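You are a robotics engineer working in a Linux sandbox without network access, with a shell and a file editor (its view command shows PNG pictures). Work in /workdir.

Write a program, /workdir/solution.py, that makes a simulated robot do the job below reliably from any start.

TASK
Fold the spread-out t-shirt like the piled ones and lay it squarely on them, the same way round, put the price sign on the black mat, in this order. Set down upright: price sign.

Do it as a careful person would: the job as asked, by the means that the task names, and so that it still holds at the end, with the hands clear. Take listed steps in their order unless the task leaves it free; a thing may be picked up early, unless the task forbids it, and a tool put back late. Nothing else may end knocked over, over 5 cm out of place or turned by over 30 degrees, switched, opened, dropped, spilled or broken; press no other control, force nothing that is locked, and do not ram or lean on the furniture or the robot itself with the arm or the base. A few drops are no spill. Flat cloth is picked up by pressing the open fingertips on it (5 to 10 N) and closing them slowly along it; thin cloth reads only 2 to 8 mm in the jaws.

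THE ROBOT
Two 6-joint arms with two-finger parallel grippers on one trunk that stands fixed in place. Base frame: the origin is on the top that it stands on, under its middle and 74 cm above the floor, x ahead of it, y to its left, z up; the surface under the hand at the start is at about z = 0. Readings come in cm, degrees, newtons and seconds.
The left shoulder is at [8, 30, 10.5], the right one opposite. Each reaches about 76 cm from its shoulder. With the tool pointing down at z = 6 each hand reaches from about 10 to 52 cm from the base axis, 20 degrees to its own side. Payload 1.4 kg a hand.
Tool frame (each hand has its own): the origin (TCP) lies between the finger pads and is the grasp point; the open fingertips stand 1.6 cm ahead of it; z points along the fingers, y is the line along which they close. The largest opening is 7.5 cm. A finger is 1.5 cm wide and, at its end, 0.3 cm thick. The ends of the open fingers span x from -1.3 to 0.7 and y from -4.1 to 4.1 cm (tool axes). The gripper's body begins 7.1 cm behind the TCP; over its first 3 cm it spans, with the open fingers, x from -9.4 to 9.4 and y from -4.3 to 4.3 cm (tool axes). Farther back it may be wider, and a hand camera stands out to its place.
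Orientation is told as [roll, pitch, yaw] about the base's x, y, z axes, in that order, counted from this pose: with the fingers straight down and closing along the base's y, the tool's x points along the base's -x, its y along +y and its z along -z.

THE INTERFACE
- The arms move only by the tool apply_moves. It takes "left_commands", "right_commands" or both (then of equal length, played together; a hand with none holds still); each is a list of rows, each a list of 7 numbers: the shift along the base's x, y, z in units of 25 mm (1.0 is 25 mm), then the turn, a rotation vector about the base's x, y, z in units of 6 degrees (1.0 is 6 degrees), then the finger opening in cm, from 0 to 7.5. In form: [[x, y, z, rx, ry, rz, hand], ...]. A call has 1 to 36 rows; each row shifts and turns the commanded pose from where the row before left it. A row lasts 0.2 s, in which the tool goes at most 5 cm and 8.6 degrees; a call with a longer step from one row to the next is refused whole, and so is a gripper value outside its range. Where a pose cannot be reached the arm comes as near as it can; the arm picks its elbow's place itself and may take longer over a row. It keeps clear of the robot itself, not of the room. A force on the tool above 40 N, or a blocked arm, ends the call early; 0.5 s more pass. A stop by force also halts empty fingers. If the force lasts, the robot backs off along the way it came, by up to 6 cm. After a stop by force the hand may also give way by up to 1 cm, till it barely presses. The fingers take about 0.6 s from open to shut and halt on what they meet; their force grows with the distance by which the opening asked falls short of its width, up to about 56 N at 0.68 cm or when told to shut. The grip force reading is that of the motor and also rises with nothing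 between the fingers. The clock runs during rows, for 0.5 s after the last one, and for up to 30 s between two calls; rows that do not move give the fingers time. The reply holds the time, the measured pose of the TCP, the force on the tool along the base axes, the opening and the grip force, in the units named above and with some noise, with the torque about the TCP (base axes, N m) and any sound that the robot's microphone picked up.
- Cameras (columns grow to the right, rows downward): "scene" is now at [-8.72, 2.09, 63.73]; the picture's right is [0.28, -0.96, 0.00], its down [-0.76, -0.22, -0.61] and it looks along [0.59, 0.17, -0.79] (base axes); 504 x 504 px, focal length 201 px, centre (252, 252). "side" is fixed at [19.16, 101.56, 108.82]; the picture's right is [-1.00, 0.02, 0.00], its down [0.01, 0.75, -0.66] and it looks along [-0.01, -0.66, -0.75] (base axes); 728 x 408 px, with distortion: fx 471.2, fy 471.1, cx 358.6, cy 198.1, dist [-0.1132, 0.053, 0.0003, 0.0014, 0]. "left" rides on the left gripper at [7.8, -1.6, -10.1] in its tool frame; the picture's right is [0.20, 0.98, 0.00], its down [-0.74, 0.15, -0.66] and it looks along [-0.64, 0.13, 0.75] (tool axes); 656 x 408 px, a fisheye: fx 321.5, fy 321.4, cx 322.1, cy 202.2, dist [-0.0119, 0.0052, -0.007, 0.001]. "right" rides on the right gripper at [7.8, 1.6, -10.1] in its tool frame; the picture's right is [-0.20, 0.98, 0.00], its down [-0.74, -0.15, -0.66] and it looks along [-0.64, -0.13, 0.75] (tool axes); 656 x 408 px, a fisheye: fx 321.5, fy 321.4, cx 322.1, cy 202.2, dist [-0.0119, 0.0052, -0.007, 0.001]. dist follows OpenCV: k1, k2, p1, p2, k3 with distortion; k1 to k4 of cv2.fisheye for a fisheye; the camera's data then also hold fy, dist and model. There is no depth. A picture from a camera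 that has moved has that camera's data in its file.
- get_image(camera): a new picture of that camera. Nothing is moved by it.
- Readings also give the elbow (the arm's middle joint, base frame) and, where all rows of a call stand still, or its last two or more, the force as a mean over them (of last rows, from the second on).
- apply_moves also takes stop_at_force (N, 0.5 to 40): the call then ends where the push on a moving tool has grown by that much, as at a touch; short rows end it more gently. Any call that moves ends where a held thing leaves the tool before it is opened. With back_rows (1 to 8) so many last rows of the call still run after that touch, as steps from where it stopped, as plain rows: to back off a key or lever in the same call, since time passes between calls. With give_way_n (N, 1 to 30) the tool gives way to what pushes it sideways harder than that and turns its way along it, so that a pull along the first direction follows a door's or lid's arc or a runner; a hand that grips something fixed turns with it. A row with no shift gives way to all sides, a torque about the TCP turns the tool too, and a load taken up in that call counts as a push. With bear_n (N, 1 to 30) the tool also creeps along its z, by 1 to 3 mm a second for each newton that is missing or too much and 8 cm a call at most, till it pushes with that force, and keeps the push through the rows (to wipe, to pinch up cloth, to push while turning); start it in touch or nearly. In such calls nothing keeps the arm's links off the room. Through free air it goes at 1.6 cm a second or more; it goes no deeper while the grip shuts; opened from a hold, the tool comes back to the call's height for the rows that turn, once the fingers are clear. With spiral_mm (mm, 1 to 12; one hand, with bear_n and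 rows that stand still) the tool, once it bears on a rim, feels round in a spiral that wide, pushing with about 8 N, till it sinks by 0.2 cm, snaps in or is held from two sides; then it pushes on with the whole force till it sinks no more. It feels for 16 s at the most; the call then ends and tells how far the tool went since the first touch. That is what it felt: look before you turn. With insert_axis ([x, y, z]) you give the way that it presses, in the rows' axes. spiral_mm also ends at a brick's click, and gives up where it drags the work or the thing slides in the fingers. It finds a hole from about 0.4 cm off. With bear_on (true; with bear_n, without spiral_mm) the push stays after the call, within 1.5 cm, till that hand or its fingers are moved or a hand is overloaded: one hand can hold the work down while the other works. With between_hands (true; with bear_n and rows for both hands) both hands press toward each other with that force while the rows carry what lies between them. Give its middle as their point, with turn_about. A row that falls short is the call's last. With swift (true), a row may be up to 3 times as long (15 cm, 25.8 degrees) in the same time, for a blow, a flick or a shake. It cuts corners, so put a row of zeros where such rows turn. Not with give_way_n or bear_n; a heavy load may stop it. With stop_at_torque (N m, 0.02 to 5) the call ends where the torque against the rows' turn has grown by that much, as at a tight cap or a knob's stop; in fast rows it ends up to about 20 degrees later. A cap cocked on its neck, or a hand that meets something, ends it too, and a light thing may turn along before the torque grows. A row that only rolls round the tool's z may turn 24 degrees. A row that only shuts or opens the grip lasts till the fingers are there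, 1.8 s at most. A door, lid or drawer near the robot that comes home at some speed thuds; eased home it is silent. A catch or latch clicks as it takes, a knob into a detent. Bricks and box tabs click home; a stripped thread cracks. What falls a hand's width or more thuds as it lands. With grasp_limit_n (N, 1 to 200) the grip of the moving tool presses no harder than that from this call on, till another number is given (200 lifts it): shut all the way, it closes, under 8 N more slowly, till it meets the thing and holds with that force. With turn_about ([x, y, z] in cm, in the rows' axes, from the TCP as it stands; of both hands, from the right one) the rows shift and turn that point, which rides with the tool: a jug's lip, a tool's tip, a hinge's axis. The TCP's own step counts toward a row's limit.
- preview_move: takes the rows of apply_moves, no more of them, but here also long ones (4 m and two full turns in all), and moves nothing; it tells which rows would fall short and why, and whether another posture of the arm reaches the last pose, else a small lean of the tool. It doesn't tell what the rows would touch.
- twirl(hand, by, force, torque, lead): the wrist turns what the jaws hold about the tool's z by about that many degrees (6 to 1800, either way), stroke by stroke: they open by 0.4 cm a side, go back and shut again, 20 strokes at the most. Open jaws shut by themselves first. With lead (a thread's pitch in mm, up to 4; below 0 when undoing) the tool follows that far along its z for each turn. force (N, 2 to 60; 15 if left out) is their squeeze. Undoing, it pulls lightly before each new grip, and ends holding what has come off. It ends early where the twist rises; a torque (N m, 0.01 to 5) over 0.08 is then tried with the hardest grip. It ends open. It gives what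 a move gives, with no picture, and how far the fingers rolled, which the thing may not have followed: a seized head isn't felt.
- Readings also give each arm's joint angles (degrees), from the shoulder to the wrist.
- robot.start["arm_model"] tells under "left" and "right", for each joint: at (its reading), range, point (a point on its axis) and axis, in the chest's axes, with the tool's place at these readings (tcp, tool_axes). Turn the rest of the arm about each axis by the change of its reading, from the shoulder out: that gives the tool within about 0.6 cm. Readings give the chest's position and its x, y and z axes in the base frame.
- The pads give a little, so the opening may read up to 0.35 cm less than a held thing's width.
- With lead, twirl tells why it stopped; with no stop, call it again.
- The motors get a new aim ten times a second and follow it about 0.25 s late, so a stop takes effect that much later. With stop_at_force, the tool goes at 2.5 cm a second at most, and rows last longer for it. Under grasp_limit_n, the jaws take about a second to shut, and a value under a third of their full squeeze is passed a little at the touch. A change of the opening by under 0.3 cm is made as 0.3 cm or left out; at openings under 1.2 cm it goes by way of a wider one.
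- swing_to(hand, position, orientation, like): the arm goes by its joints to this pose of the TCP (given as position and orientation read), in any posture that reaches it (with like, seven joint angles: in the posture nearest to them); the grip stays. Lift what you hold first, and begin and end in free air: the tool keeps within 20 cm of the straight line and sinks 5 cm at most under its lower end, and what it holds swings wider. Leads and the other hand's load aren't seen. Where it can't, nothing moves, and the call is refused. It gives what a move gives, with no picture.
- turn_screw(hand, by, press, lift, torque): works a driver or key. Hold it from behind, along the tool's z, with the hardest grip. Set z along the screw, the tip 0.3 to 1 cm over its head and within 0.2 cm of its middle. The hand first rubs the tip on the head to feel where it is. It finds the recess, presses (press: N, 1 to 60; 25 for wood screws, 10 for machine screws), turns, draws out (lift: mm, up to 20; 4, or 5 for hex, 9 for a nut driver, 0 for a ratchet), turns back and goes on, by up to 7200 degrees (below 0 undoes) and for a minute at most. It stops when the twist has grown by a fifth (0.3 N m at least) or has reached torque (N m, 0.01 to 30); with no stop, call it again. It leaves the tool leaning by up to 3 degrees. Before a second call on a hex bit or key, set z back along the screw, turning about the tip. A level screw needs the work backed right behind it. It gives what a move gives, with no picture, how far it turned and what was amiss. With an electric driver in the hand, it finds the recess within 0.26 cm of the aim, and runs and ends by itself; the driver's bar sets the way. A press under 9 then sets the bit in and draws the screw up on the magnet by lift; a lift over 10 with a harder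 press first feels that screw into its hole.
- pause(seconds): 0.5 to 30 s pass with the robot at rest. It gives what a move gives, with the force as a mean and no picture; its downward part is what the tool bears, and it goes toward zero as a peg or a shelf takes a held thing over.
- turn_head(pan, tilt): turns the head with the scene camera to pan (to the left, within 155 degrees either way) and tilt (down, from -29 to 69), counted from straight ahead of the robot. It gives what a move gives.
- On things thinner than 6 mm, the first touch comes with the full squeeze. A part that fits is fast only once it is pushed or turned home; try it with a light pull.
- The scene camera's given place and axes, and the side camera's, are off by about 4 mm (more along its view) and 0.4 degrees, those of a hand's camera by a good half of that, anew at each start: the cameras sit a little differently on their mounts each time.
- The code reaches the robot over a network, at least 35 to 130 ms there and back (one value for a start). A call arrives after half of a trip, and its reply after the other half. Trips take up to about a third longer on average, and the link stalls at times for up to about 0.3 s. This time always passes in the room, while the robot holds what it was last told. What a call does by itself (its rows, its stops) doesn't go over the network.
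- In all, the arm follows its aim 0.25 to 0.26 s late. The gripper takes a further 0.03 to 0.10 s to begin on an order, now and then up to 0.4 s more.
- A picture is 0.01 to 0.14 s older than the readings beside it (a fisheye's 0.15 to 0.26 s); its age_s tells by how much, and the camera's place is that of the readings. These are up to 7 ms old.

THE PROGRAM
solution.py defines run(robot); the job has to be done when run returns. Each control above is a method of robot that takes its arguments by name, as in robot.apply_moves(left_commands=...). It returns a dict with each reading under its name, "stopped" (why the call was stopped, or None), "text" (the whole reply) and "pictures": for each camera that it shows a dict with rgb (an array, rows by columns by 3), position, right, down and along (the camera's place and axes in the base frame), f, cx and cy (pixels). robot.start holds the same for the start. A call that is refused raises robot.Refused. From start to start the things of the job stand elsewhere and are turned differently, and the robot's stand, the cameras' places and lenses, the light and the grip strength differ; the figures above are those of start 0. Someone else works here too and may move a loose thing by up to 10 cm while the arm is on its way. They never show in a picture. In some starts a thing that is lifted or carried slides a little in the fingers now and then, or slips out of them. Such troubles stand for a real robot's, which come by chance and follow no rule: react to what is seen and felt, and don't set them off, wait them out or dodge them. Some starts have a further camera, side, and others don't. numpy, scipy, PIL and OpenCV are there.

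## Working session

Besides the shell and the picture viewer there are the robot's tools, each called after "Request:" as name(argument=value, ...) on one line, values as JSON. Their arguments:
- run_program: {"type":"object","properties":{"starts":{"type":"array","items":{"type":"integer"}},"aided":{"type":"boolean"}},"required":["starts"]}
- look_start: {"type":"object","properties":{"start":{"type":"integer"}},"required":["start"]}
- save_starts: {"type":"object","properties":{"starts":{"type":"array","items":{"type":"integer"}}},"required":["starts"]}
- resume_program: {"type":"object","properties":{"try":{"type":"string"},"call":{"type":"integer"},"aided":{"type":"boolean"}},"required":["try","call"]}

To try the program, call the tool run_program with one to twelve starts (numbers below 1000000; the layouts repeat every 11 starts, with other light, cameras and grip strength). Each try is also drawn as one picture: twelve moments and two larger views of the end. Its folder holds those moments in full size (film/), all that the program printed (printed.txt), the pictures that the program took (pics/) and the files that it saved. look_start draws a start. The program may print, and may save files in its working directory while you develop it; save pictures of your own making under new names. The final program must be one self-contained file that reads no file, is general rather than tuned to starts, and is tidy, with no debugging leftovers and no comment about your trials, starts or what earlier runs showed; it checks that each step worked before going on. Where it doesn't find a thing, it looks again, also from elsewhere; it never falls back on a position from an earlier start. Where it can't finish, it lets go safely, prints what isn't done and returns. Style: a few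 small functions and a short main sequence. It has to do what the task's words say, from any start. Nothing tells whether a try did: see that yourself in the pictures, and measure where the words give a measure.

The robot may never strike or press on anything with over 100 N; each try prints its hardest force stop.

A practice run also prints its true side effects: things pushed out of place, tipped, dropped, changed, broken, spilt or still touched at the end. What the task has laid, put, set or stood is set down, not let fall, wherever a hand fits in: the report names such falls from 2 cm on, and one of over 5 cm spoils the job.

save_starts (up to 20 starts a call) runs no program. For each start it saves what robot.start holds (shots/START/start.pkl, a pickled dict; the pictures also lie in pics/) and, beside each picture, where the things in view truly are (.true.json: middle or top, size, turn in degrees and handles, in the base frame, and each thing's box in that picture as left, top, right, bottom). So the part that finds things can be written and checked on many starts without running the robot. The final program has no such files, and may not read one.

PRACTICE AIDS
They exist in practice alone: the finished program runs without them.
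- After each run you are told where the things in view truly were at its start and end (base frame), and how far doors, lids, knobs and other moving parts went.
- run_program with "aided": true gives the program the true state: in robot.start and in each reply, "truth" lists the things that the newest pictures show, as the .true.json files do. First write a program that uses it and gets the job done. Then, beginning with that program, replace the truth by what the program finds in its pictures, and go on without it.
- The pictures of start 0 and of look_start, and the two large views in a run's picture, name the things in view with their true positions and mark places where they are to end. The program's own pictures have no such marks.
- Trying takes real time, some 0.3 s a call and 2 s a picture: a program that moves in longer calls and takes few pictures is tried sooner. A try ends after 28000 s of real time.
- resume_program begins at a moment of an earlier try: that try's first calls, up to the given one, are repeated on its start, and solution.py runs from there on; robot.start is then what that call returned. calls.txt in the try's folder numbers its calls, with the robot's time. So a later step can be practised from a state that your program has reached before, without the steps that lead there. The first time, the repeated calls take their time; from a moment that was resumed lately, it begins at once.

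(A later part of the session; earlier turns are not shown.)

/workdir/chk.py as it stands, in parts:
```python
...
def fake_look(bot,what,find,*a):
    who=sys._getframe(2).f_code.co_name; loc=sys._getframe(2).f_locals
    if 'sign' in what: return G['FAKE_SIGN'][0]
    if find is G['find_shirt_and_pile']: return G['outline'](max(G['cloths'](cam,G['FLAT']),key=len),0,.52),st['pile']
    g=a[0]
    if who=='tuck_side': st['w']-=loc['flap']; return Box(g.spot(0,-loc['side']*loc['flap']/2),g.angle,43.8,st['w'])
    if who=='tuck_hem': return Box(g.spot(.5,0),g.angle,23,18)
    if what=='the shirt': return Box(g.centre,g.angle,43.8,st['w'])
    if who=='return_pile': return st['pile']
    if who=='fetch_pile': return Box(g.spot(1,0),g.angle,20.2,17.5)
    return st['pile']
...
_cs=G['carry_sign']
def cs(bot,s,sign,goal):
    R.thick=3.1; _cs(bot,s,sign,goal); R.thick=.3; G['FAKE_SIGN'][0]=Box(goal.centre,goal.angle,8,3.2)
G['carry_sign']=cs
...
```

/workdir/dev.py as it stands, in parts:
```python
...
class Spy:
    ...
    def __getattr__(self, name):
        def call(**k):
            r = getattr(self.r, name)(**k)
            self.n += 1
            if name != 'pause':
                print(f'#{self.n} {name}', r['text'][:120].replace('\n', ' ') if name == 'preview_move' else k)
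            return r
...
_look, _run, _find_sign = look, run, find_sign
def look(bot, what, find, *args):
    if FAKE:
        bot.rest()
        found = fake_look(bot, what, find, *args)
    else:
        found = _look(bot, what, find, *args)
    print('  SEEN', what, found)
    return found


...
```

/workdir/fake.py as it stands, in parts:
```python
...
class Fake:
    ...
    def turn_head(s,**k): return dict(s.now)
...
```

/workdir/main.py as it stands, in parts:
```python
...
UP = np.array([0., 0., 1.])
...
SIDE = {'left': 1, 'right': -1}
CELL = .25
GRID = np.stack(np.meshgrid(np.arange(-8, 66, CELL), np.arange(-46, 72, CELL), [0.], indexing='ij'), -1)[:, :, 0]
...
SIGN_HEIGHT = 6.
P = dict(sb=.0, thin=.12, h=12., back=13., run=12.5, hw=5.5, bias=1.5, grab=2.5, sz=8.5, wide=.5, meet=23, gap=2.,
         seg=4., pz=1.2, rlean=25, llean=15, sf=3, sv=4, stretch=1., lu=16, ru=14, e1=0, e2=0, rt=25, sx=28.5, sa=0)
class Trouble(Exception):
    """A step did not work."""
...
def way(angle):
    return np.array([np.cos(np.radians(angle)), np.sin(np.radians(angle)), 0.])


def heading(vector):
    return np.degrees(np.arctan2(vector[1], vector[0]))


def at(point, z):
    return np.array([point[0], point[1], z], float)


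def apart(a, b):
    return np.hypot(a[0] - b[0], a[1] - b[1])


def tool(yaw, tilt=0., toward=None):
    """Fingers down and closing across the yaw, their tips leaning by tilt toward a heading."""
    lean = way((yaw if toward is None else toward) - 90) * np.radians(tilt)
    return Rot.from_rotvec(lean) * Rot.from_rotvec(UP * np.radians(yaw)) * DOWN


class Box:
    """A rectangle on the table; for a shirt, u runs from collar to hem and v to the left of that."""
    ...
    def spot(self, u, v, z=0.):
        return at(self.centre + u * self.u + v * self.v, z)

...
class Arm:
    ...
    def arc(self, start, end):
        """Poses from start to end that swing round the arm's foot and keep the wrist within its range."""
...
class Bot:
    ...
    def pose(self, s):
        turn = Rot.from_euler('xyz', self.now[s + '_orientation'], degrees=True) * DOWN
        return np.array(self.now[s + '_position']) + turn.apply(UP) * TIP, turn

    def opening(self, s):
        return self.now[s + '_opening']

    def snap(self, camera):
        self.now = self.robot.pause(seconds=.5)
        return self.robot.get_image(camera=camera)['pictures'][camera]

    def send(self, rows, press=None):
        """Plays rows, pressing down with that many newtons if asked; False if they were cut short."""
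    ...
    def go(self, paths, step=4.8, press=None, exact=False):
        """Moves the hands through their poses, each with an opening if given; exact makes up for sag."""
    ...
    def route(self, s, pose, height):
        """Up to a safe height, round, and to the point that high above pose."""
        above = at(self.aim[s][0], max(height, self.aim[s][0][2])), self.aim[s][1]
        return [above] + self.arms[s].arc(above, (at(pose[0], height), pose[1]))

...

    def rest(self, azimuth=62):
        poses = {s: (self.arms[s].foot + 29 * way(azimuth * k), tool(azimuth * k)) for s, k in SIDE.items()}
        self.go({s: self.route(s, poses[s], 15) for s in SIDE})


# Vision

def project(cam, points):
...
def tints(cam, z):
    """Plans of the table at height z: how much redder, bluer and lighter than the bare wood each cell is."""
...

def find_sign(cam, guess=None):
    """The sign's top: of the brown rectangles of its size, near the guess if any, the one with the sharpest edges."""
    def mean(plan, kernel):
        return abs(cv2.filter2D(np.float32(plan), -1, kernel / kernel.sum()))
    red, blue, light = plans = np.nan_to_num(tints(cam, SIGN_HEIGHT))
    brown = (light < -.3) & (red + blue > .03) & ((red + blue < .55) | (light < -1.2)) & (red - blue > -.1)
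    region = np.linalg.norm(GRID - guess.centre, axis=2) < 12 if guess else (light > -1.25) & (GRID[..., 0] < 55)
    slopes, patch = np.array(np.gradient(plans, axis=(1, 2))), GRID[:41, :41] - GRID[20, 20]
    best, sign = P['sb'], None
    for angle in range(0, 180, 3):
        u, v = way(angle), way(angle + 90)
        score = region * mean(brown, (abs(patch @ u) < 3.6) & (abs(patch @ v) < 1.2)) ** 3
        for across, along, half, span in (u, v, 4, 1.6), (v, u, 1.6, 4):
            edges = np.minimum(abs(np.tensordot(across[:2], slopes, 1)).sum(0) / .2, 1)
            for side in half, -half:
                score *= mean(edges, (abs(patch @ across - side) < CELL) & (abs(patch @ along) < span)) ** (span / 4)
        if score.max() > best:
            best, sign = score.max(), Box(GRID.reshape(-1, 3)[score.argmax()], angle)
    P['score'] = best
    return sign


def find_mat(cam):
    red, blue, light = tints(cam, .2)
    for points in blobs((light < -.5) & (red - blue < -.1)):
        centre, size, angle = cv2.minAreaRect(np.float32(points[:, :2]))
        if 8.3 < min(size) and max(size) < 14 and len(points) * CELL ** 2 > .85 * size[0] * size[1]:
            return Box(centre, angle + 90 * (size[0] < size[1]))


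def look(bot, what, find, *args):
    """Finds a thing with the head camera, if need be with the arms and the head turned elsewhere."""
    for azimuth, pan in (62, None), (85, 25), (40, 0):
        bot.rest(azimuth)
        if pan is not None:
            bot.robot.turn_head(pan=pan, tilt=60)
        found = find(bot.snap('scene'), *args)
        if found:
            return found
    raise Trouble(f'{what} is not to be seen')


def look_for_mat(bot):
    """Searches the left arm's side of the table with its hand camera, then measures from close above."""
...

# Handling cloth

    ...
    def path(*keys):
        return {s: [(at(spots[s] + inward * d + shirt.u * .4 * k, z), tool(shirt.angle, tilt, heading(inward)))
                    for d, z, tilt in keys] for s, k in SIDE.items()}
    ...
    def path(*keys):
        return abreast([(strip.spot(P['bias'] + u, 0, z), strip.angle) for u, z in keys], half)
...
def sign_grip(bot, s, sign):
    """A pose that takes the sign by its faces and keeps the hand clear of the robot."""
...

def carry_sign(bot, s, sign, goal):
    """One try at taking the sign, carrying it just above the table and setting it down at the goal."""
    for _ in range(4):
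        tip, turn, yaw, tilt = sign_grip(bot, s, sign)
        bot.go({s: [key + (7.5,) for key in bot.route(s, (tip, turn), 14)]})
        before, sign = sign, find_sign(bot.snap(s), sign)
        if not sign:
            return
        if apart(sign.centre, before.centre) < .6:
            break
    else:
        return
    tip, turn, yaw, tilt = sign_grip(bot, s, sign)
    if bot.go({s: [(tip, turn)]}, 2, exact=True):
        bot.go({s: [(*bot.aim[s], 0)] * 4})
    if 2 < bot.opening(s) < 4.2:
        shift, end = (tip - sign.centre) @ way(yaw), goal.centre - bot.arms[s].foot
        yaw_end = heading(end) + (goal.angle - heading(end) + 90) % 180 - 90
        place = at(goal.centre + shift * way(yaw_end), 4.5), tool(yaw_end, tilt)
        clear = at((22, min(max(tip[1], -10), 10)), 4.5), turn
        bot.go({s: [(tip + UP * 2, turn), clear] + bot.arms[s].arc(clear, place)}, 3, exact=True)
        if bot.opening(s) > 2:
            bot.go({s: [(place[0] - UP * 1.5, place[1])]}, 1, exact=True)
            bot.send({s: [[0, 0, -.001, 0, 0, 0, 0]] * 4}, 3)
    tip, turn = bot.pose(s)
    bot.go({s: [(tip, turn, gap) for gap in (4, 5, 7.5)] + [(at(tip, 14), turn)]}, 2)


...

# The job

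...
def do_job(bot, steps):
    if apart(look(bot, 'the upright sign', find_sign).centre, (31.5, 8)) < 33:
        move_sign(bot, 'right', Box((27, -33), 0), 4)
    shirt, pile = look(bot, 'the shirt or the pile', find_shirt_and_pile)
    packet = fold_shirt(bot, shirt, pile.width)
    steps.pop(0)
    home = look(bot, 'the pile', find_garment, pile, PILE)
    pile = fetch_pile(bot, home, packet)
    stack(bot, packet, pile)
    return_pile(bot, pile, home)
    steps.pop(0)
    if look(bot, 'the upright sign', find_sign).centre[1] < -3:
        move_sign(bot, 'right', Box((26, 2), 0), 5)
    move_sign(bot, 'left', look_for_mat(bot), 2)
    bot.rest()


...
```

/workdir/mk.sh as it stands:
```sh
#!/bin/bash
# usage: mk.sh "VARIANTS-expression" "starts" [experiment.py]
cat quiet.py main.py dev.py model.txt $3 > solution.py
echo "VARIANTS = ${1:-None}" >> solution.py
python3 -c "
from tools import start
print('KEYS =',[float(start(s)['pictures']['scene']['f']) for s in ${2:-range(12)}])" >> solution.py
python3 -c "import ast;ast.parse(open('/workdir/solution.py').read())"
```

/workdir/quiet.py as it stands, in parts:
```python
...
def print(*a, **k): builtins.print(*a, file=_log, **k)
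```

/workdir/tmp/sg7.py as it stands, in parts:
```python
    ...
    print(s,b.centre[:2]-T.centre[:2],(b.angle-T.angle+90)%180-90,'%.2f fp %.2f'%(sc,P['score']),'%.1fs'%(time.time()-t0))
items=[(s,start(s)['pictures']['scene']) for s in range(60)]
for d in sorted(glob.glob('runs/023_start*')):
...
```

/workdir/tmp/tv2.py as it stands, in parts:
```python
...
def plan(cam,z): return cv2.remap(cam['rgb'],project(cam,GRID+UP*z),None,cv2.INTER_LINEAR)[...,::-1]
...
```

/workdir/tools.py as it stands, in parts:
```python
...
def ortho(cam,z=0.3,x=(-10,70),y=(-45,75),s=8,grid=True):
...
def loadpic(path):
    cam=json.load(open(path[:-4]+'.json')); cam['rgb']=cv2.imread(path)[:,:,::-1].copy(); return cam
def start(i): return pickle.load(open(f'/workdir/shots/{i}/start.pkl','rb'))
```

```bash
cd /workdir && cat > tmp/sg8.py <<'E'
import sys,glob,json; sys.path.insert(0,'/workdir')
from main import Box
from tools import *
ims=[]
for s in (4,0,6,8):
    p=[q for q in sorted(glob.glob(f'runs/023_start{s}/pics/*right.png')) if not q.split('/')[-1].startswith('000')][0]
    for f in glob.glob(f'shots/{s}/pics/*.true.json'):
        for t in json.load(open(f))['things']:
            if t['name']=='price sign': T=Box(t['centre'],t['yaw'])
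    cam=loadpic(p); im=cam['rgb'][:,:,::-1].copy()
    print(s,{k:v for k,v in cam.items() if k in('position','age_s','along')})
    for z,c in((6,(0,255,0)),(0,(255,0,0))):
        uv=project(cam,[T.spot(a*4,b*1.6,z) for a,b in((1,1),(1,-1),(-1,-1),(-1,1))])
        cv2.polylines(im,[np.int32(uv)],True,c,1)
    ims.append(im)
cv2.imwrite('tmp/z.png',np.vstack([np.hstack(ims[:2]),np.hstack(ims[2:])]))
E
python3 tmp/sg8.py
```

```text
4 {'position': [1.19, -14.37, 22.78], 'along': [0.5206, 0.3799, -0.7646], 'age_s': 0.162}
0 {'position': [16.56, -24.12, 22.78], 'along': [-0.022, 0.6556, -0.7547], 'age_s': 0.223}
6 {'position': [-2.46, -22.09, 21.98], 'along': [0.3581, 0.5497, -0.7547], 'age_s': 0.214}
8 {'position': [9.52, -20.29, 19.55], 'along': [-0.0621, 0.8609, -0.505], 'age_s': 0.233}
```

View /workdir/tmp/z.png

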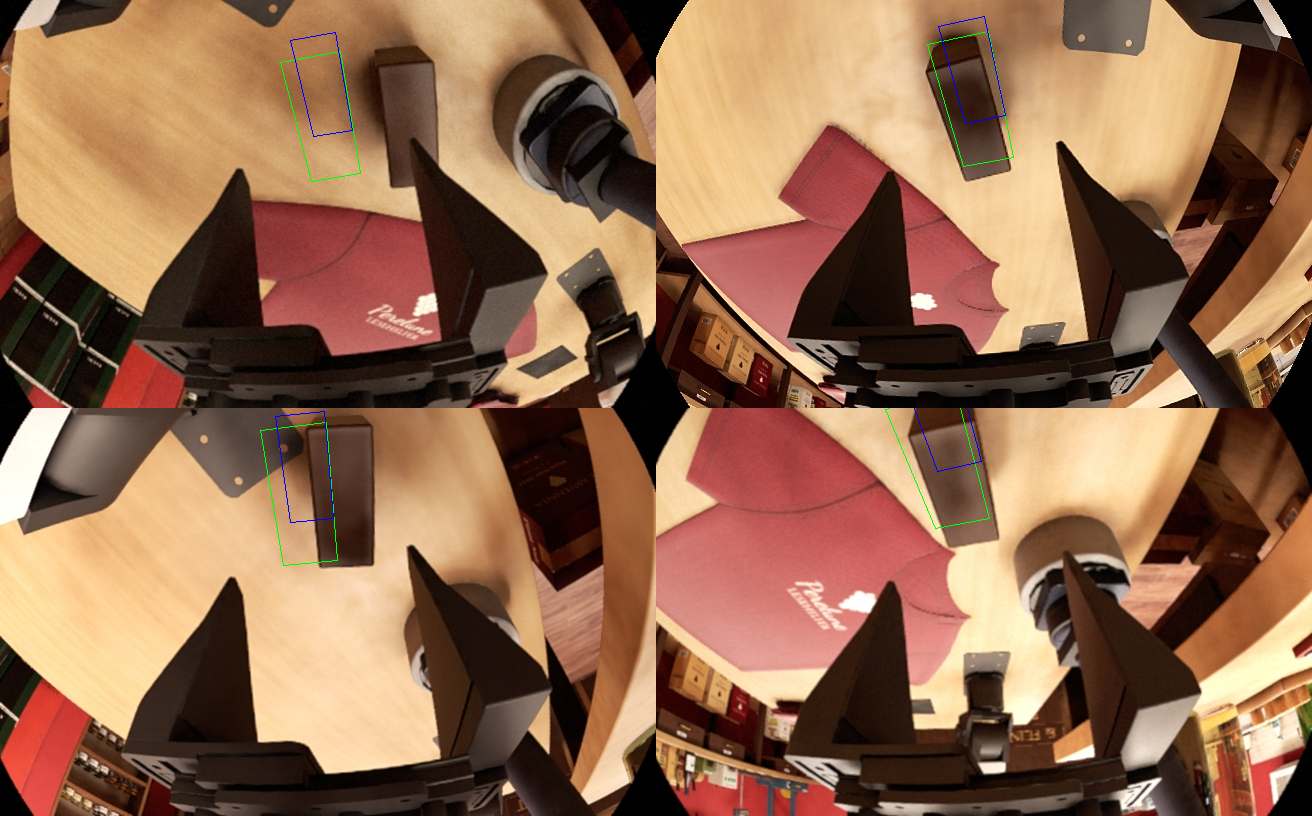

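```bash
cd /workdir && python3 - <<'E'
s=open('tmp/sg8.py').read()
s=s.replace("    ims.append(im)","""    a=np.linspace(0,6.28,30); cv2.polylines(im,[np.int32(project(cam,np.c_[5*np.cos(a),5*np.sin(a),0*a]))],True,(0,255,255),1)
    for k in (1,-1):
        pts=np.concatenate([np.linspace(p,q,10) for p,q in (((2.5,20*k,0),(9.5,20*k,0)),((9.5,20*k,0),(9.5,28*k,0)))])
        uv=project(cam,pts); uv=uv[uv[:,0]>-1e3]
        if len(uv): cv2.polylines(im,[np.int32(uv)],False,(0,255,255),1)
    ims.append(im)""")
open('tmp/sg8.py','w').write(s)
E
python3 tmp/sg8.py; tail -20 runs/023_start4/printed.txt; cat runs/023_start4/calls.txt | head -12 | cut -c1-200
```

```text
4 {'position': [1.19, -14.37, 22.78], 'along': [0.5206, 0.3799, -0.7646], 'age_s': 0.162}
0 {'position': [16.56, -24.12, 22.78], 'along': [-0.022, 0.6556, -0.7547], 'age_s': 0.223}
6 {'position': [-2.46, -22.09, 21.98], 'along': [0.3581, 0.5497, -0.7547], 'age_s': 0.214}
8 {'position': [9.52, -20.29, 19.55], 'along': [-0.0621, 0.8609, -0.505], 'age_s': 0.233}
1 2.8 s apply_moves
2 2.9 s get_image
3 4.4 s apply_moves
4 4.5 s get_image
5 4.6 s preview_move
6 8.5 s apply_moves
7 8.6 s get_image
8 8.7 s preview_move
9 8.8 s preview_move
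10 8.9 s preview_move
11 9.0 s preview_move
12 9.1 s preview_move
```

View /workdir/tmp/z.png

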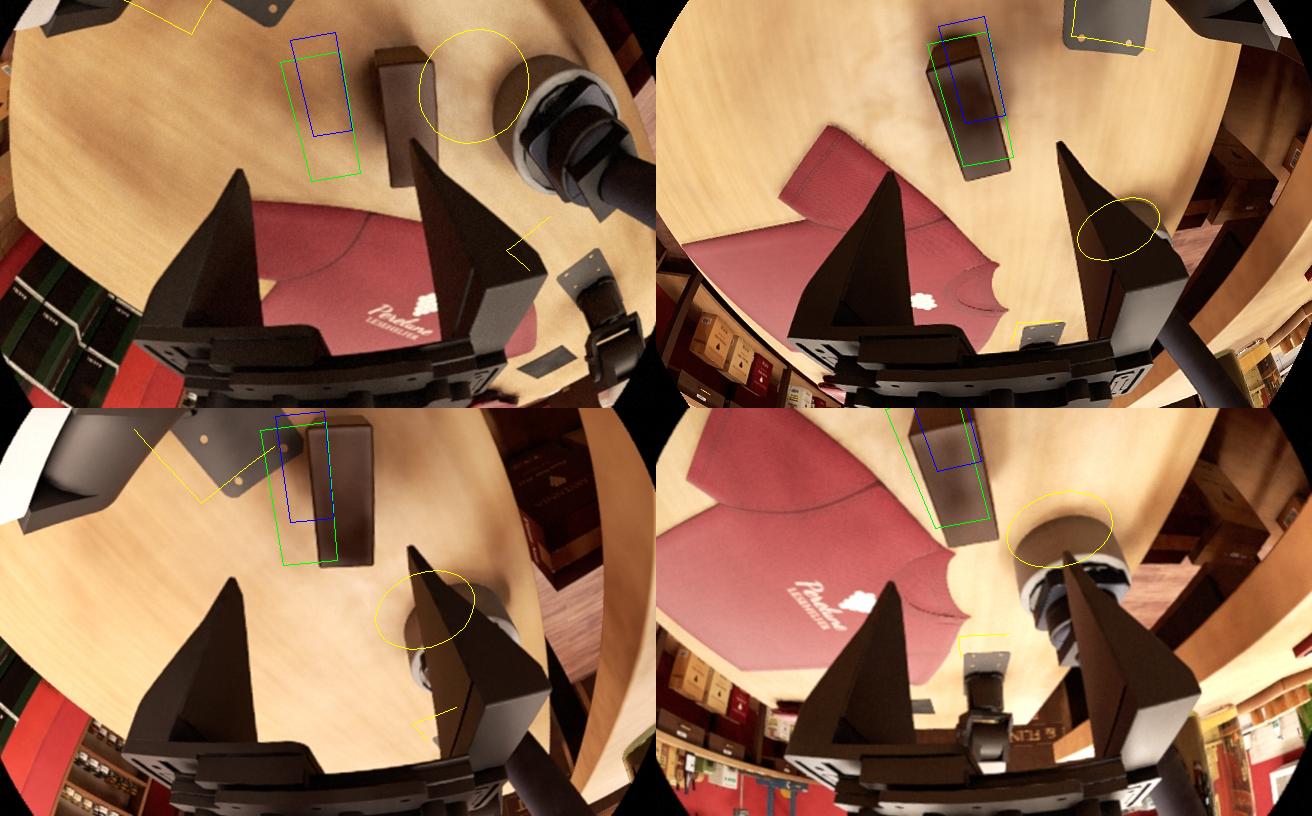

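```bash
cd /workdir && python3 - <<'E'
s=open('main.py').read()
a=s.index("def find_sign(cam, guess=None):"); b=s.index("def find_mat(cam):")
s=s[:a]+'''def find_sign(cam, guess=None):
    """The sign's top: of the brown rectangles of its size, near the guess if any, the one with the sharpest edges."""
    def mean(plan, part):
        return plan.take(cells[:, None] + offsets[part], mode='clip').mean(1)
    red, blue, light = plans = np.nan_to_num(tints(cam, SIGN_HEIGHT))
    brown = (light < -.3) & (red + blue > .03) & ((red + blue < .55) | (light < -1.2)) & (red - blue > -.1)
    region = np.linalg.norm(GRID - guess.centre, axis=2) < 12 if guess else (light > -1.25) & (GRID[..., 0] < 55)
    cells = np.flatnonzero(region & (ndimage.uniform_filter(brown * 1., 9) > .6))
    slopes, patch = np.array(np.gradient(plans, axis=(1, 2))), GRID[:41, :41] - GRID[20, 20]
    offsets = np.int32(np.round(patch @ [GRID.shape[1], 1, 0] / CELL))
    best, sign = .5, None
    for angle in range(0, 180, 3):
        u, v = way(angle), way(angle + 90)
        score = mean(brown, (abs(patch @ u) < 3.6) & (abs(patch @ v) < 1.2)) ** 3
        for across, along, half, span in (u, v, 4, 1.6), (v, u, 1.6, 4):
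            edges = np.minimum(abs(np.tensordot(across[:2], slopes, 1)).sum(0) / .2, 1)
            for side in half, -half:
                score *= mean(edges, (abs(patch @ across - side) < CELL) & (abs(patch @ along) < span)) ** (span / 4)
        if score.max(initial=0) > best:
            best, sign = score.max(), Box(GRID.reshape(-1, 3)[cells[score.argmax()]], angle)
    P['score'] = best
    return sign


'''+s[b:]
a=s.index("def carry_sign(bot, s, sign, goal):"); b=s.index("# The job")
s=s[:a]+'''def approach_sign(bot, s):
    """Brings the open hand over the sign; where its camera sees the sign elsewhere, the head camera looks anew."""
    before = None
    for _ in range(4):
        sign = look(bot, 'the upright sign', find_sign)
        tip, turn, yaw, tilt = sign_grip(bot, s, sign)
        bot.go({s: [key + (7.5,) for key in bot.route(s, (tip, turn), 14)]})
        seen = find_sign(bot.snap(s), sign)
        if seen and apart(seen.centre, sign.centre) < 2 or before and apart(before.centre, sign.centre) < 1:
            return sign, tip, turn, yaw, tilt
        before = sign
    raise Trouble('the sign does not stand still')


def carry_sign(bot, s, goal):
    """One try at taking the sign, carrying it just above the table and setting it down at the goal."""
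    sign, tip, turn, yaw, tilt = approach_sign(bot, s)
    if bot.go({s: [(tip, turn)]}, 2, exact=True):
        bot.go({s: [(*bot.aim[s], 0)] * 4})
    if 2 < bot.opening(s) < 4.2:
        shift, end = (tip - sign.centre) @ way(yaw), goal.centre - bot.arms[s].foot
        yaw_end = heading(end) + (goal.angle - heading(end) + 90) % 180 - 90
        place = at(goal.centre + shift * way(yaw_end), 4.5), tool(yaw_end, tilt)
        clear = at((22, min(max(tip[1], -10), 10)), 4.5), turn
        bot.go({s: [(tip + UP * 2, turn), clear] + bot.arms[s].arc(clear, place)}, 3, exact=True)
        if bot.opening(s) > 2:
            bot.go({s: [(place[0] - UP * 1.5, place[1])]}, 1, exact=True)
            bot.send({s: [[0, 0, -.001, 0, 0, 0, 0]] * 4}, 3)
    tip, turn = bot.pose(s)
    bot.go({s: [(tip, turn, gap) for gap in (4, 5, 7.5)] + [(at(tip, 14), turn)]}, 2)


def move_sign(bot, s, goal, within):
    """Moves the sign until it is seen standing at the goal."""
    for _ in range(4):
        carry_sign(bot, s, goal)
        if apart(look(bot, 'the upright sign', find_sign).centre, goal.centre) < within:
            return
    raise Trouble('the sign did not get to its place')


'''+s[b:]
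s=s.replace("P = dict(sb=.0, ","P = dict(")
open('main.py','w').write(s)
s=open('tmp/sg7.py').read()
s=s.replace("for s in range(60)]","for s in range(0,60,3)]")
open('tmp/sg7.py','w').write(s)
E
time python3 tmp/sg7.py; python3 - <<'E'
import sys; sys.path.insert(0,'/workdir')
from tools import *
import glob
p=sorted(glob.glob('/workdir/runs/023_start9/pics/*scene.png'))[2]
cam=loadpic(p); im=cv2.resize(cam['rgb'][:,:,::-1],None,fx=2,fy=2)
for P in((21,47,0),(21,47,6),(27,-33,6),(26,2,6)):
    u=project(cam,P)*2; cv2.circle(im,tuple(np.int32(u)),4,(0,255,0),-1)
cv2.imwrite('/workdir/tmp/z.png',im)
E
```

```text
0 [0.1 1.3] 2.0 0.87 fp 0.50 0.5s
1 [-1.55  1.1 ] 1.0 0.87 fp 0.50 0.5s
2 [ 0.05 -0.25] 0.0 0.72 fp 0.50 0.5s
4 [-2.95  4.25] 1.0 0.75 fp 0.56 0.6s
6 [-1.95  0.9 ] -1.0 0.90 fp 0.50 0.6s
8 [-0.75  1.6 ] -1.0 0.87 fp 0.50 0.6s
11 [0.1 1.3] 5.0 0.85 fp 0.50 0.5s
32
[-0.12  0.12  0.03  0.81  0.51]
[0.4  0.33 1.21 0.06 0.04]
[-1.05 -0.6  -2.    0.68  0.5 ]
[0.7  0.85 4.   0.93 0.74]
[0.68 0.71 0.72 0.73 0.75]
[0.5  0.5  0.5  0.5  0.5  0.54 0.55 0.74]
real	1m16.273s
user	2m29.975s
sys	0m0.426s
```

View /workdir/tmp/z.png

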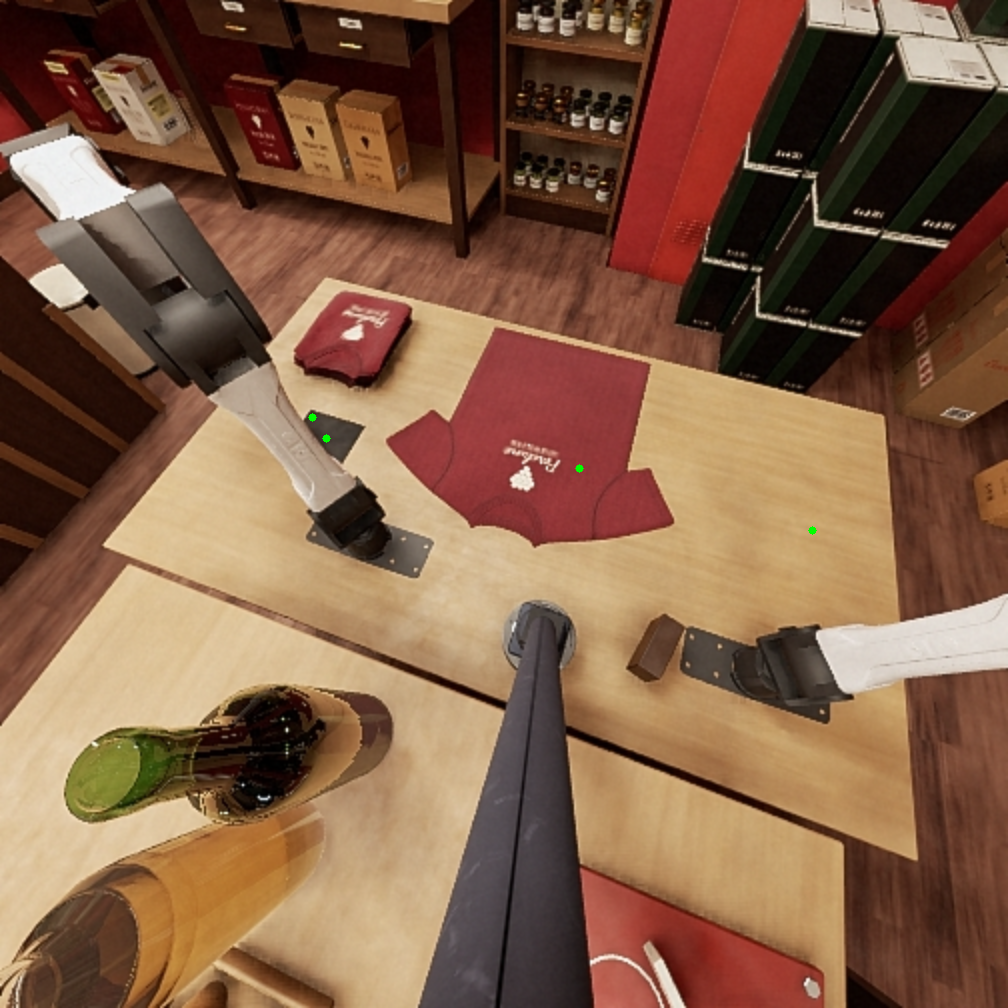

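```bash
cd /workdir && cat > tmp/m1.py <<'E'
import sys; sys.path.insert(0,'/workdir')
from tools import *
from main import find_mat
import glob
ims=[]
for s in range(12):
    cam=start(s)['pictures']['scene']; m=find_mat(cam)
    print(s, m and (m.centre.round(1),round(m.angle)), np.round(cam['position'],1))
    ims.append(ortho(cam,z=.2,x=(5,35),y=(30,62),s=7,grid=False))
cv2.imwrite('/workdir/tmp/z.png',np.vstack([np.hstack(ims[:6]),np.hstack(ims[6:])]))
E
python3 tmp/m1.py; grep -l turn_head runs/02*/log.txt
```

```text
0 None [-8.7  2.1 63.7]
1 None [-10.2   1.5  62.1]
2 None [-9.3  2.4 63.2]
3 None [-10.2   2.2  62.2]
4 None [-10.2   2.1  62.2]
5 None [-10.3   2.5  62.3]
6 None [-10.    1.6  62.2]
7 None [-9.8  1.6 62.4]
8 None [-9.   2.2 63.4]
9 None [-10.1   2.1  62.3]
10 None [-10.7   2.   61.8]
11 None [-10.7   2.   61.8]
```

View /workdir/tmp/z.png

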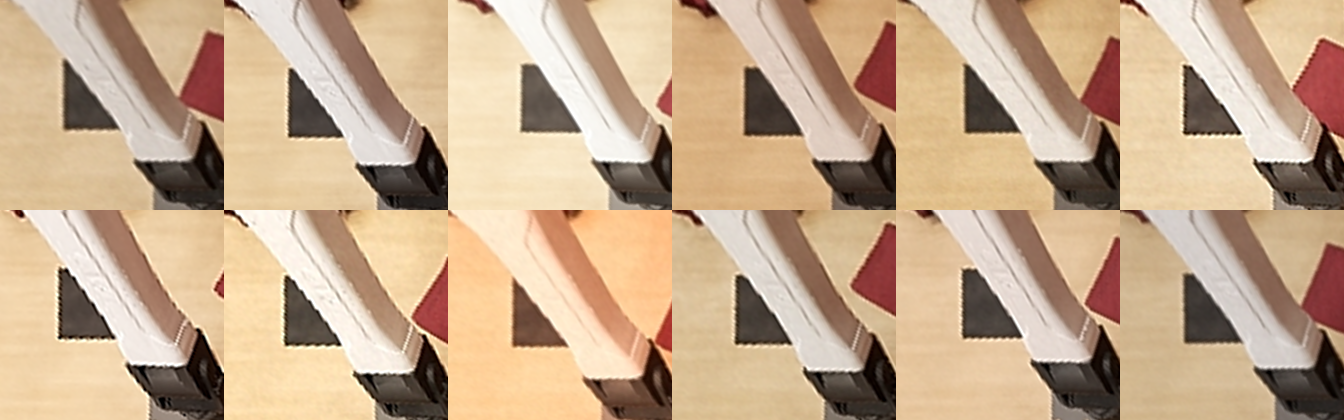

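```bash
cd /workdir && python3 - <<'E'
from tools import *
for s in range(14):
    st=start(s); c=st['pictures']['scene']; print(s, st['head pan, tilt'], round(c['f']), np.round(c['position'],1), c['rgb'].shape)
E
cat fake.py | head -80
```

```text
0 [16.0, 52.1] 201 [-8.7  2.1 63.7] (504, 504, 3)
1 [14.8, 65.9] 230 [-10.2   1.5  62.1] (504, 504, 3)
2 [19.6, 56.7] 250 [-9.3  2.4 63.2] (504, 504, 3)
3 [21.2, 64.6] 244 [-10.2   2.2  62.2] (504, 504, 3)
4 [19.6, 64.6] 246 [-10.2   2.1  62.2] (504, 504, 3)
5 [24.0, 64.3] 213 [-10.3   2.5  62.3] (504, 504, 3)
6 [15.1, 64.6] 209 [-10.    1.6  62.2] (504, 504, 3)
7 [14.9, 62.9] 220 [-9.8  1.6 62.4] (504, 504, 3)
8 [17.1, 54.7] 227 [-9.   2.2 63.4] (504, 504, 3)
9 [19.2, 63.7] 208 [-10.1   2.1  62.3] (504, 504, 3)
10 [20.7, 68.8] 223 [-10.7   2.   61.8] (504, 504, 3)
11 [20.3, 68.4] 238 [-10.7   2.   61.8] (504, 504, 3)
12 [15.2, 64.6] 256 [-10.    1.6  62.2] (504, 504, 3)
13 [20.5, 58.7] 260 [-9.6  2.4 62.9] (504, 504, 3)
import numpy as np, json, glob
from kin import *
import kin
from tools import start
def selfclear(side,q):
    C=capsules(side,q); y=30 if side=='left' else -30
    obs=dict(base=(np.array([6,y,0.]),np.array([6,y,10.]),5.),upper=C['upper'],mastfoot=(np.array([0,0,0.]),np.array([0,0,6.]),5.5),mast=(np.array([0,0,8.]),np.array([-12,0,45.]),2.5))
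    return min((round(segd(C[i][0],C[i][1],b[0],b[1])-C[i][2]-b[2],1),i,j) for i in ('body','cam','fing','hand','motor') for j,b in obs.items())
def lowest(side,q):
    P,A=fk(side,q); x,y,z=A.T
    pts=[P-z*7.1+a*x*9.4+b*y*4.3 for a in(-1,1) for b in(-1,1)]+[P-z*10+x*10+b*y*2 for b in (-1,1)]
    return min(p[2] for p in pts)
class Fake:
    class Refused(Exception): pass
    def __init__(s,i,verbose=True):
        s.start=start(i); s.now=dict(s.start); s.t=0; s.thick=.3; s.verbose=verbose; s.worst=[]
        T={}
        for f in glob.glob(f'/workdir/shots/{i}/pics/*.true.json'):
            for t in json.load(open(f))['things']: T[t['name']+str(t.get('centre'))]=t
        s.start['truth']=list(T.values())
        s.P={k:np.array(s.start[k+'_position'],float) for k in('left','right')}; s.A={k:ori(*s.start[k+'_orientation']) for k in s.P}
        s.q={k:np.array(s.start[k+'_joint angles']) for k in s.P}
    def apply_moves(s,left_commands=None,right_commands=None,**o):
        cm={k:v for k,v in(('left',left_commands),('right',right_commands)) if v}
        n=len(next(iter(cm.values()))); assert n<=36 and all(len(v)==n for v in cm.values())
        err=(0,);cl=(99,);sc=(99,);lo=99
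        for i in range(n):
            for k,v in cm.items():
                r=np.array(v[i]); assert np.linalg.norm(r[:3])<=2.001*(3 if o.get('swift') else 1) and np.linalg.norm(r[3:6])*6<=24.01 and 0<=r[6]<=7.5,r
                s.P[k]=s.P[k]+r[:3]*2.5; s.A[k]=Rot.from_rotvec(np.radians(r[3:6]*6)).as_matrix()@s.A[k]
                if r[:6].any():
                    s.q[k],e=ik(k,s.P[k],s.A[k],s.q[k]); err=max(err,(round(e,1),k,i)); sc=min(sc,selfclear(k,s.q[k])+(k,i)); lo=min(lo,lowest(k,s.q[k]))
                s.now[k+'_opening']=max(r[6],s.thick); s.now[k+'_grasp_force']=50 if r[6]<.1 else 0
            cl=min(cl,clearance(s.q['left'],s.q['right'])+(i,))
        s.t+=n*.2+.6
        bad=err[0]>.25 or cl[0]<4 or sc[0]<3.5 or lo<1.5
        if s.verbose or bad: print('   ','!!!' if bad else 'ok ',n,'rows err',*err,'| arms',*cl,'| self',*sc,'| low %.1f'%lo)
        for k in s.P:
            s.now[k+'_position']=list(s.P[k]); s.now[k+'_orientation']=list(Rot.from_matrix(s.A[k]@kin.DOWN).as_euler('xyz',degrees=True)); s.now[k+'_joint angles']=list(s.q[k])
        s.now['time_s']=s.t; s.now['text']=''; s.now['stopped']=None
        return dict(s.now)
    def get_image(s,camera): return {'pictures':{camera:s.start['pictures'][camera]}}
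    def turn_head(s,**k): return dict(s.now)
    def pause(s,**k): return dict(s.now)
    def preview_move(s,**k): return {'text':''}
```

```bash
cd /workdir && cat > tmp/sg9.py <<'E'
import sys,glob,json,time; sys.path.insert(0,'/workdir')
from main import *
from tools import loadpic,start,ortho,project as pj
def truth(s):
    for f in glob.glob(f'shots/{s}/pics/*.true.json'):
        for t in json.load(open(f))['things']:
            if t['name']=='price sign': return Box(t['centre'],t['yaw'])
items=[(s,start(s)['pictures']['scene']) for s in range(0,60)]
for d in sorted(glob.glob('runs/023_start*')):
    items.append((int(d.split('start')[1]),loadpic(sorted(glob.glob(d+'/pics/*scene.png'))[1])))
for s,cam in items:
    T=truth(s)
    u,v=pj(cam,at(T.centre,3)); cam=dict(cam); cam['rgb']=cam['rgb'].copy(); cv2.circle(cam['rgb'],(int(u),int(v)),26,(200,160,110),-1)
    b=find_sign(cam)
    if b: print(s,b.centre,T.centre,'%.2f'%P['score'])
E
time python3 tmp/sg9.py
```

```text
5 [54.75 29.75  0.  ] [  1.6 -12.9   0. ] 0.64
6 [44.25 41.25  0.  ] [  1.7 -17.4   0. ] 0.54
8 [47.25 40.25  0.  ] [ 10.  -11.1   0. ] 0.65
26 [45.75 40.5   0.  ] [ 7.7 -9.5  0. ] 0.52
27 [54.5  29.25  0.  ] [  1.6 -12.9   0. ] 0.74
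41 [54.25 28.75  0.  ] [ 10.  -11.1   0. ] 0.53
50 [ 54.   -36.75   0.  ] [  1.7 -17.4   0. ] 0.58
8 [ 7.25 33.25  0.  ] [ 10.  -11.1   0. ] 0.55
real	1m29.654s
user	2m55.907s
sys	0m0.824s
```

```bash
cd /workdir && python3 - <<'E'
s=open('main.py').read()
a=s.index("    def rest(self, azimuth=62):"); b=s.index("# Vision")
s=s[:a]+'''    def rest(self, across=None):
        """Parks the hands out to their sides; or one stretched across the table, to show what its arm hid."""
        places = {s: (-45 * k, 42) if s == across else (62 * k, 29) for s, k in SIDE.items()}
        self.go({s: self.route(s, (self.arms[s].foot + r * way(a), tool(a)), 15) for s, (a, r) in places.items()})


'''+s[b:]
a=s.index("def look(bot, what, find, *args):"); b=s.index("# Handling cloth")
s=s[:a]+'''def look(bot, what, find, *args, across=None):
    """Finds a thing with the head camera, if need be with the arms and the head turned elsewhere."""
    pan, tilt = bot.robot.start['head pan, tilt']
    for arm, more in (across, 0), ('left', 8), ('right', -12), (None, -6):
        bot.rest(arm)
        bot.robot.turn_head(pan=pan + more, tilt=tilt)
        found = find(bot.snap('scene'), *args)
        if found:
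            return found
    raise Trouble(f'{what} is not to be seen')


'''+s[b:]
s=s.replace("(GRID[..., 0] < 55)","(GRID[..., 0] < 52)").replace("best, sign = .5, None","best, sign = .55, None")
s=s.replace("if seen and apart(seen.centre, sign.centre) < 2 or before and apart(before.centre, sign.centre) < 1:","if seen and (apart(seen.centre, sign.centre) < 2 or before and apart(before.centre, sign.centre) < 1):")
s=s.replace("if apart(look(bot, 'the upright sign', find_sign).centre, goal.centre) < within:","seen = look(bot, 'the upright sign', find_sign, across='left' if s == 'left' else None)\n        if apart(seen.centre, goal.centre) < within:")
s=s.replace("move_sign(bot, 'left', look_for_mat(bot), 2)","move_sign(bot, 'left', look(bot, 'the black mat', find_mat, across='left'), 2)")
open('main.py','w').write(s)
s=open('dev.py').read()
s=s.replace("def look(bot, what, find, *args):","def look(bot, what, find, *args, **k):").replace("        bot.rest()\n        found = fake_look","        bot.rest(**k)\n        found = fake_look").replace("_look(bot, what, find, *args)\n    print","_look(bot, what, find, *args, **k)\n    print").replace("if name != 'pause':","if name not in ('pause', 'turn_head'):")
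open('dev.py','w').write(s)
s=open('chk.py').read()
s=s.replace("    if 'sign' in what:","    if 'mat' in what: return Box((21,47),90,11.6,10)\n    if 'sign' in what:")
s=s.replace("def cs(bot,s,sign,goal):","def cs(bot,s,goal):").replace("_cs(bot,s,sign,goal)","_cs(bot,s,goal)")
open('chk.py','w').write(s)
E
grep -n "_look(" dev.py; python3 chk.py 0; python3 chk.py 9
```

```text
71:        found = fake_look(bot, what, find, *args)
73:        found = _look(bot, what, find, *args, **k)
 8 rows err 0.0 right 7 | arms 3.6 upper motor 7 | self 6.1 cam mastfoot right 7 | low 5.9 << #38 91s slide<bring |l [45.5  9.1  2. ] k-0 t0 F[ 0 -1  0] g
 21 rows err 0.0 right 20 | arms 3.7 elbow motor 1 | self 8.7 cam upper right 18 | low 16.9 << #40 97s rest<look<bring |l [19.6 55.6 16. ] k-0 t3 F[ 0 -1  
#124 259s rest |l [19.6 55.6 16. ] k-0 t3 F[ 0 -1  0] g7.50 |r [ 19.6 -55.6  16. ] k-0 t3 F[1 0 0] g time 259
 8 rows err 0.0 right 7 | arms 3.6 upper motor 7 | self 6.1 cam mastfoot right 7 | low 5.9 << #26 70s slide<bring |l [45.5  9.1  2. ] k0 t0 F[0 1 0] g6.00
 21 rows err 0.0 right 20 | arms 3.7 elbow motor 1 | self 8.7 cam upper right 18 | low 16.9 << #28 76s rest<look<bring |l [19.6 55.6 16. ] k0 t3 F[0 1 0] g
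 28 rows err 0.0 right 27 | arms 32.8 upper motor 22 | self 2.9 motor mast right 27 | low 23.0 << #89 192s approach_sign<carry_sign<move_sign |r [  3.5 -14.7 
 7 rows err 0.0 right 6 | arms 33.2 upper motor 6 | self 0.3 motor mast right 6 | low 11.2 << #92 194s carry_sign<move_sign |r [  3.5 -14.8   2.5] k0 t0 F
 29 rows err 0.0 right 28 | arms 26.4 upper motor 15 | self 0.4 motor mast right 0 | low 13.2 << #94 202s carry_sign<move_sign |r [26.   2.   4.5] k0 t0 F[0 
#112 244s rest |l [19.6 55.6 16. ] k0 t3 F[0 1 0] g7.50 |r [ 19.6 -55.6  16. ] k0 t3 F[0 0 0] g7.50 time 244
```

```bash
cd /workdir && python3 chk.py 0 "dict(ru=16,lu=17)" | cut -c1-150; ./mk.sh "[dict(), dict(stretch=2,pz=1.), dict(stretch=.5,sf=5,pz=1.), dict(ru=16,lu=17)]" "range(12)"
```

```text
#124 259s rest |l [19.6 55.6 16. ] k-0 t3 F[ 0 -1  0] g7.50 |r [ 19.6 -55.6  16. ] k-0 t3 F[1 0 0] g time 259
```

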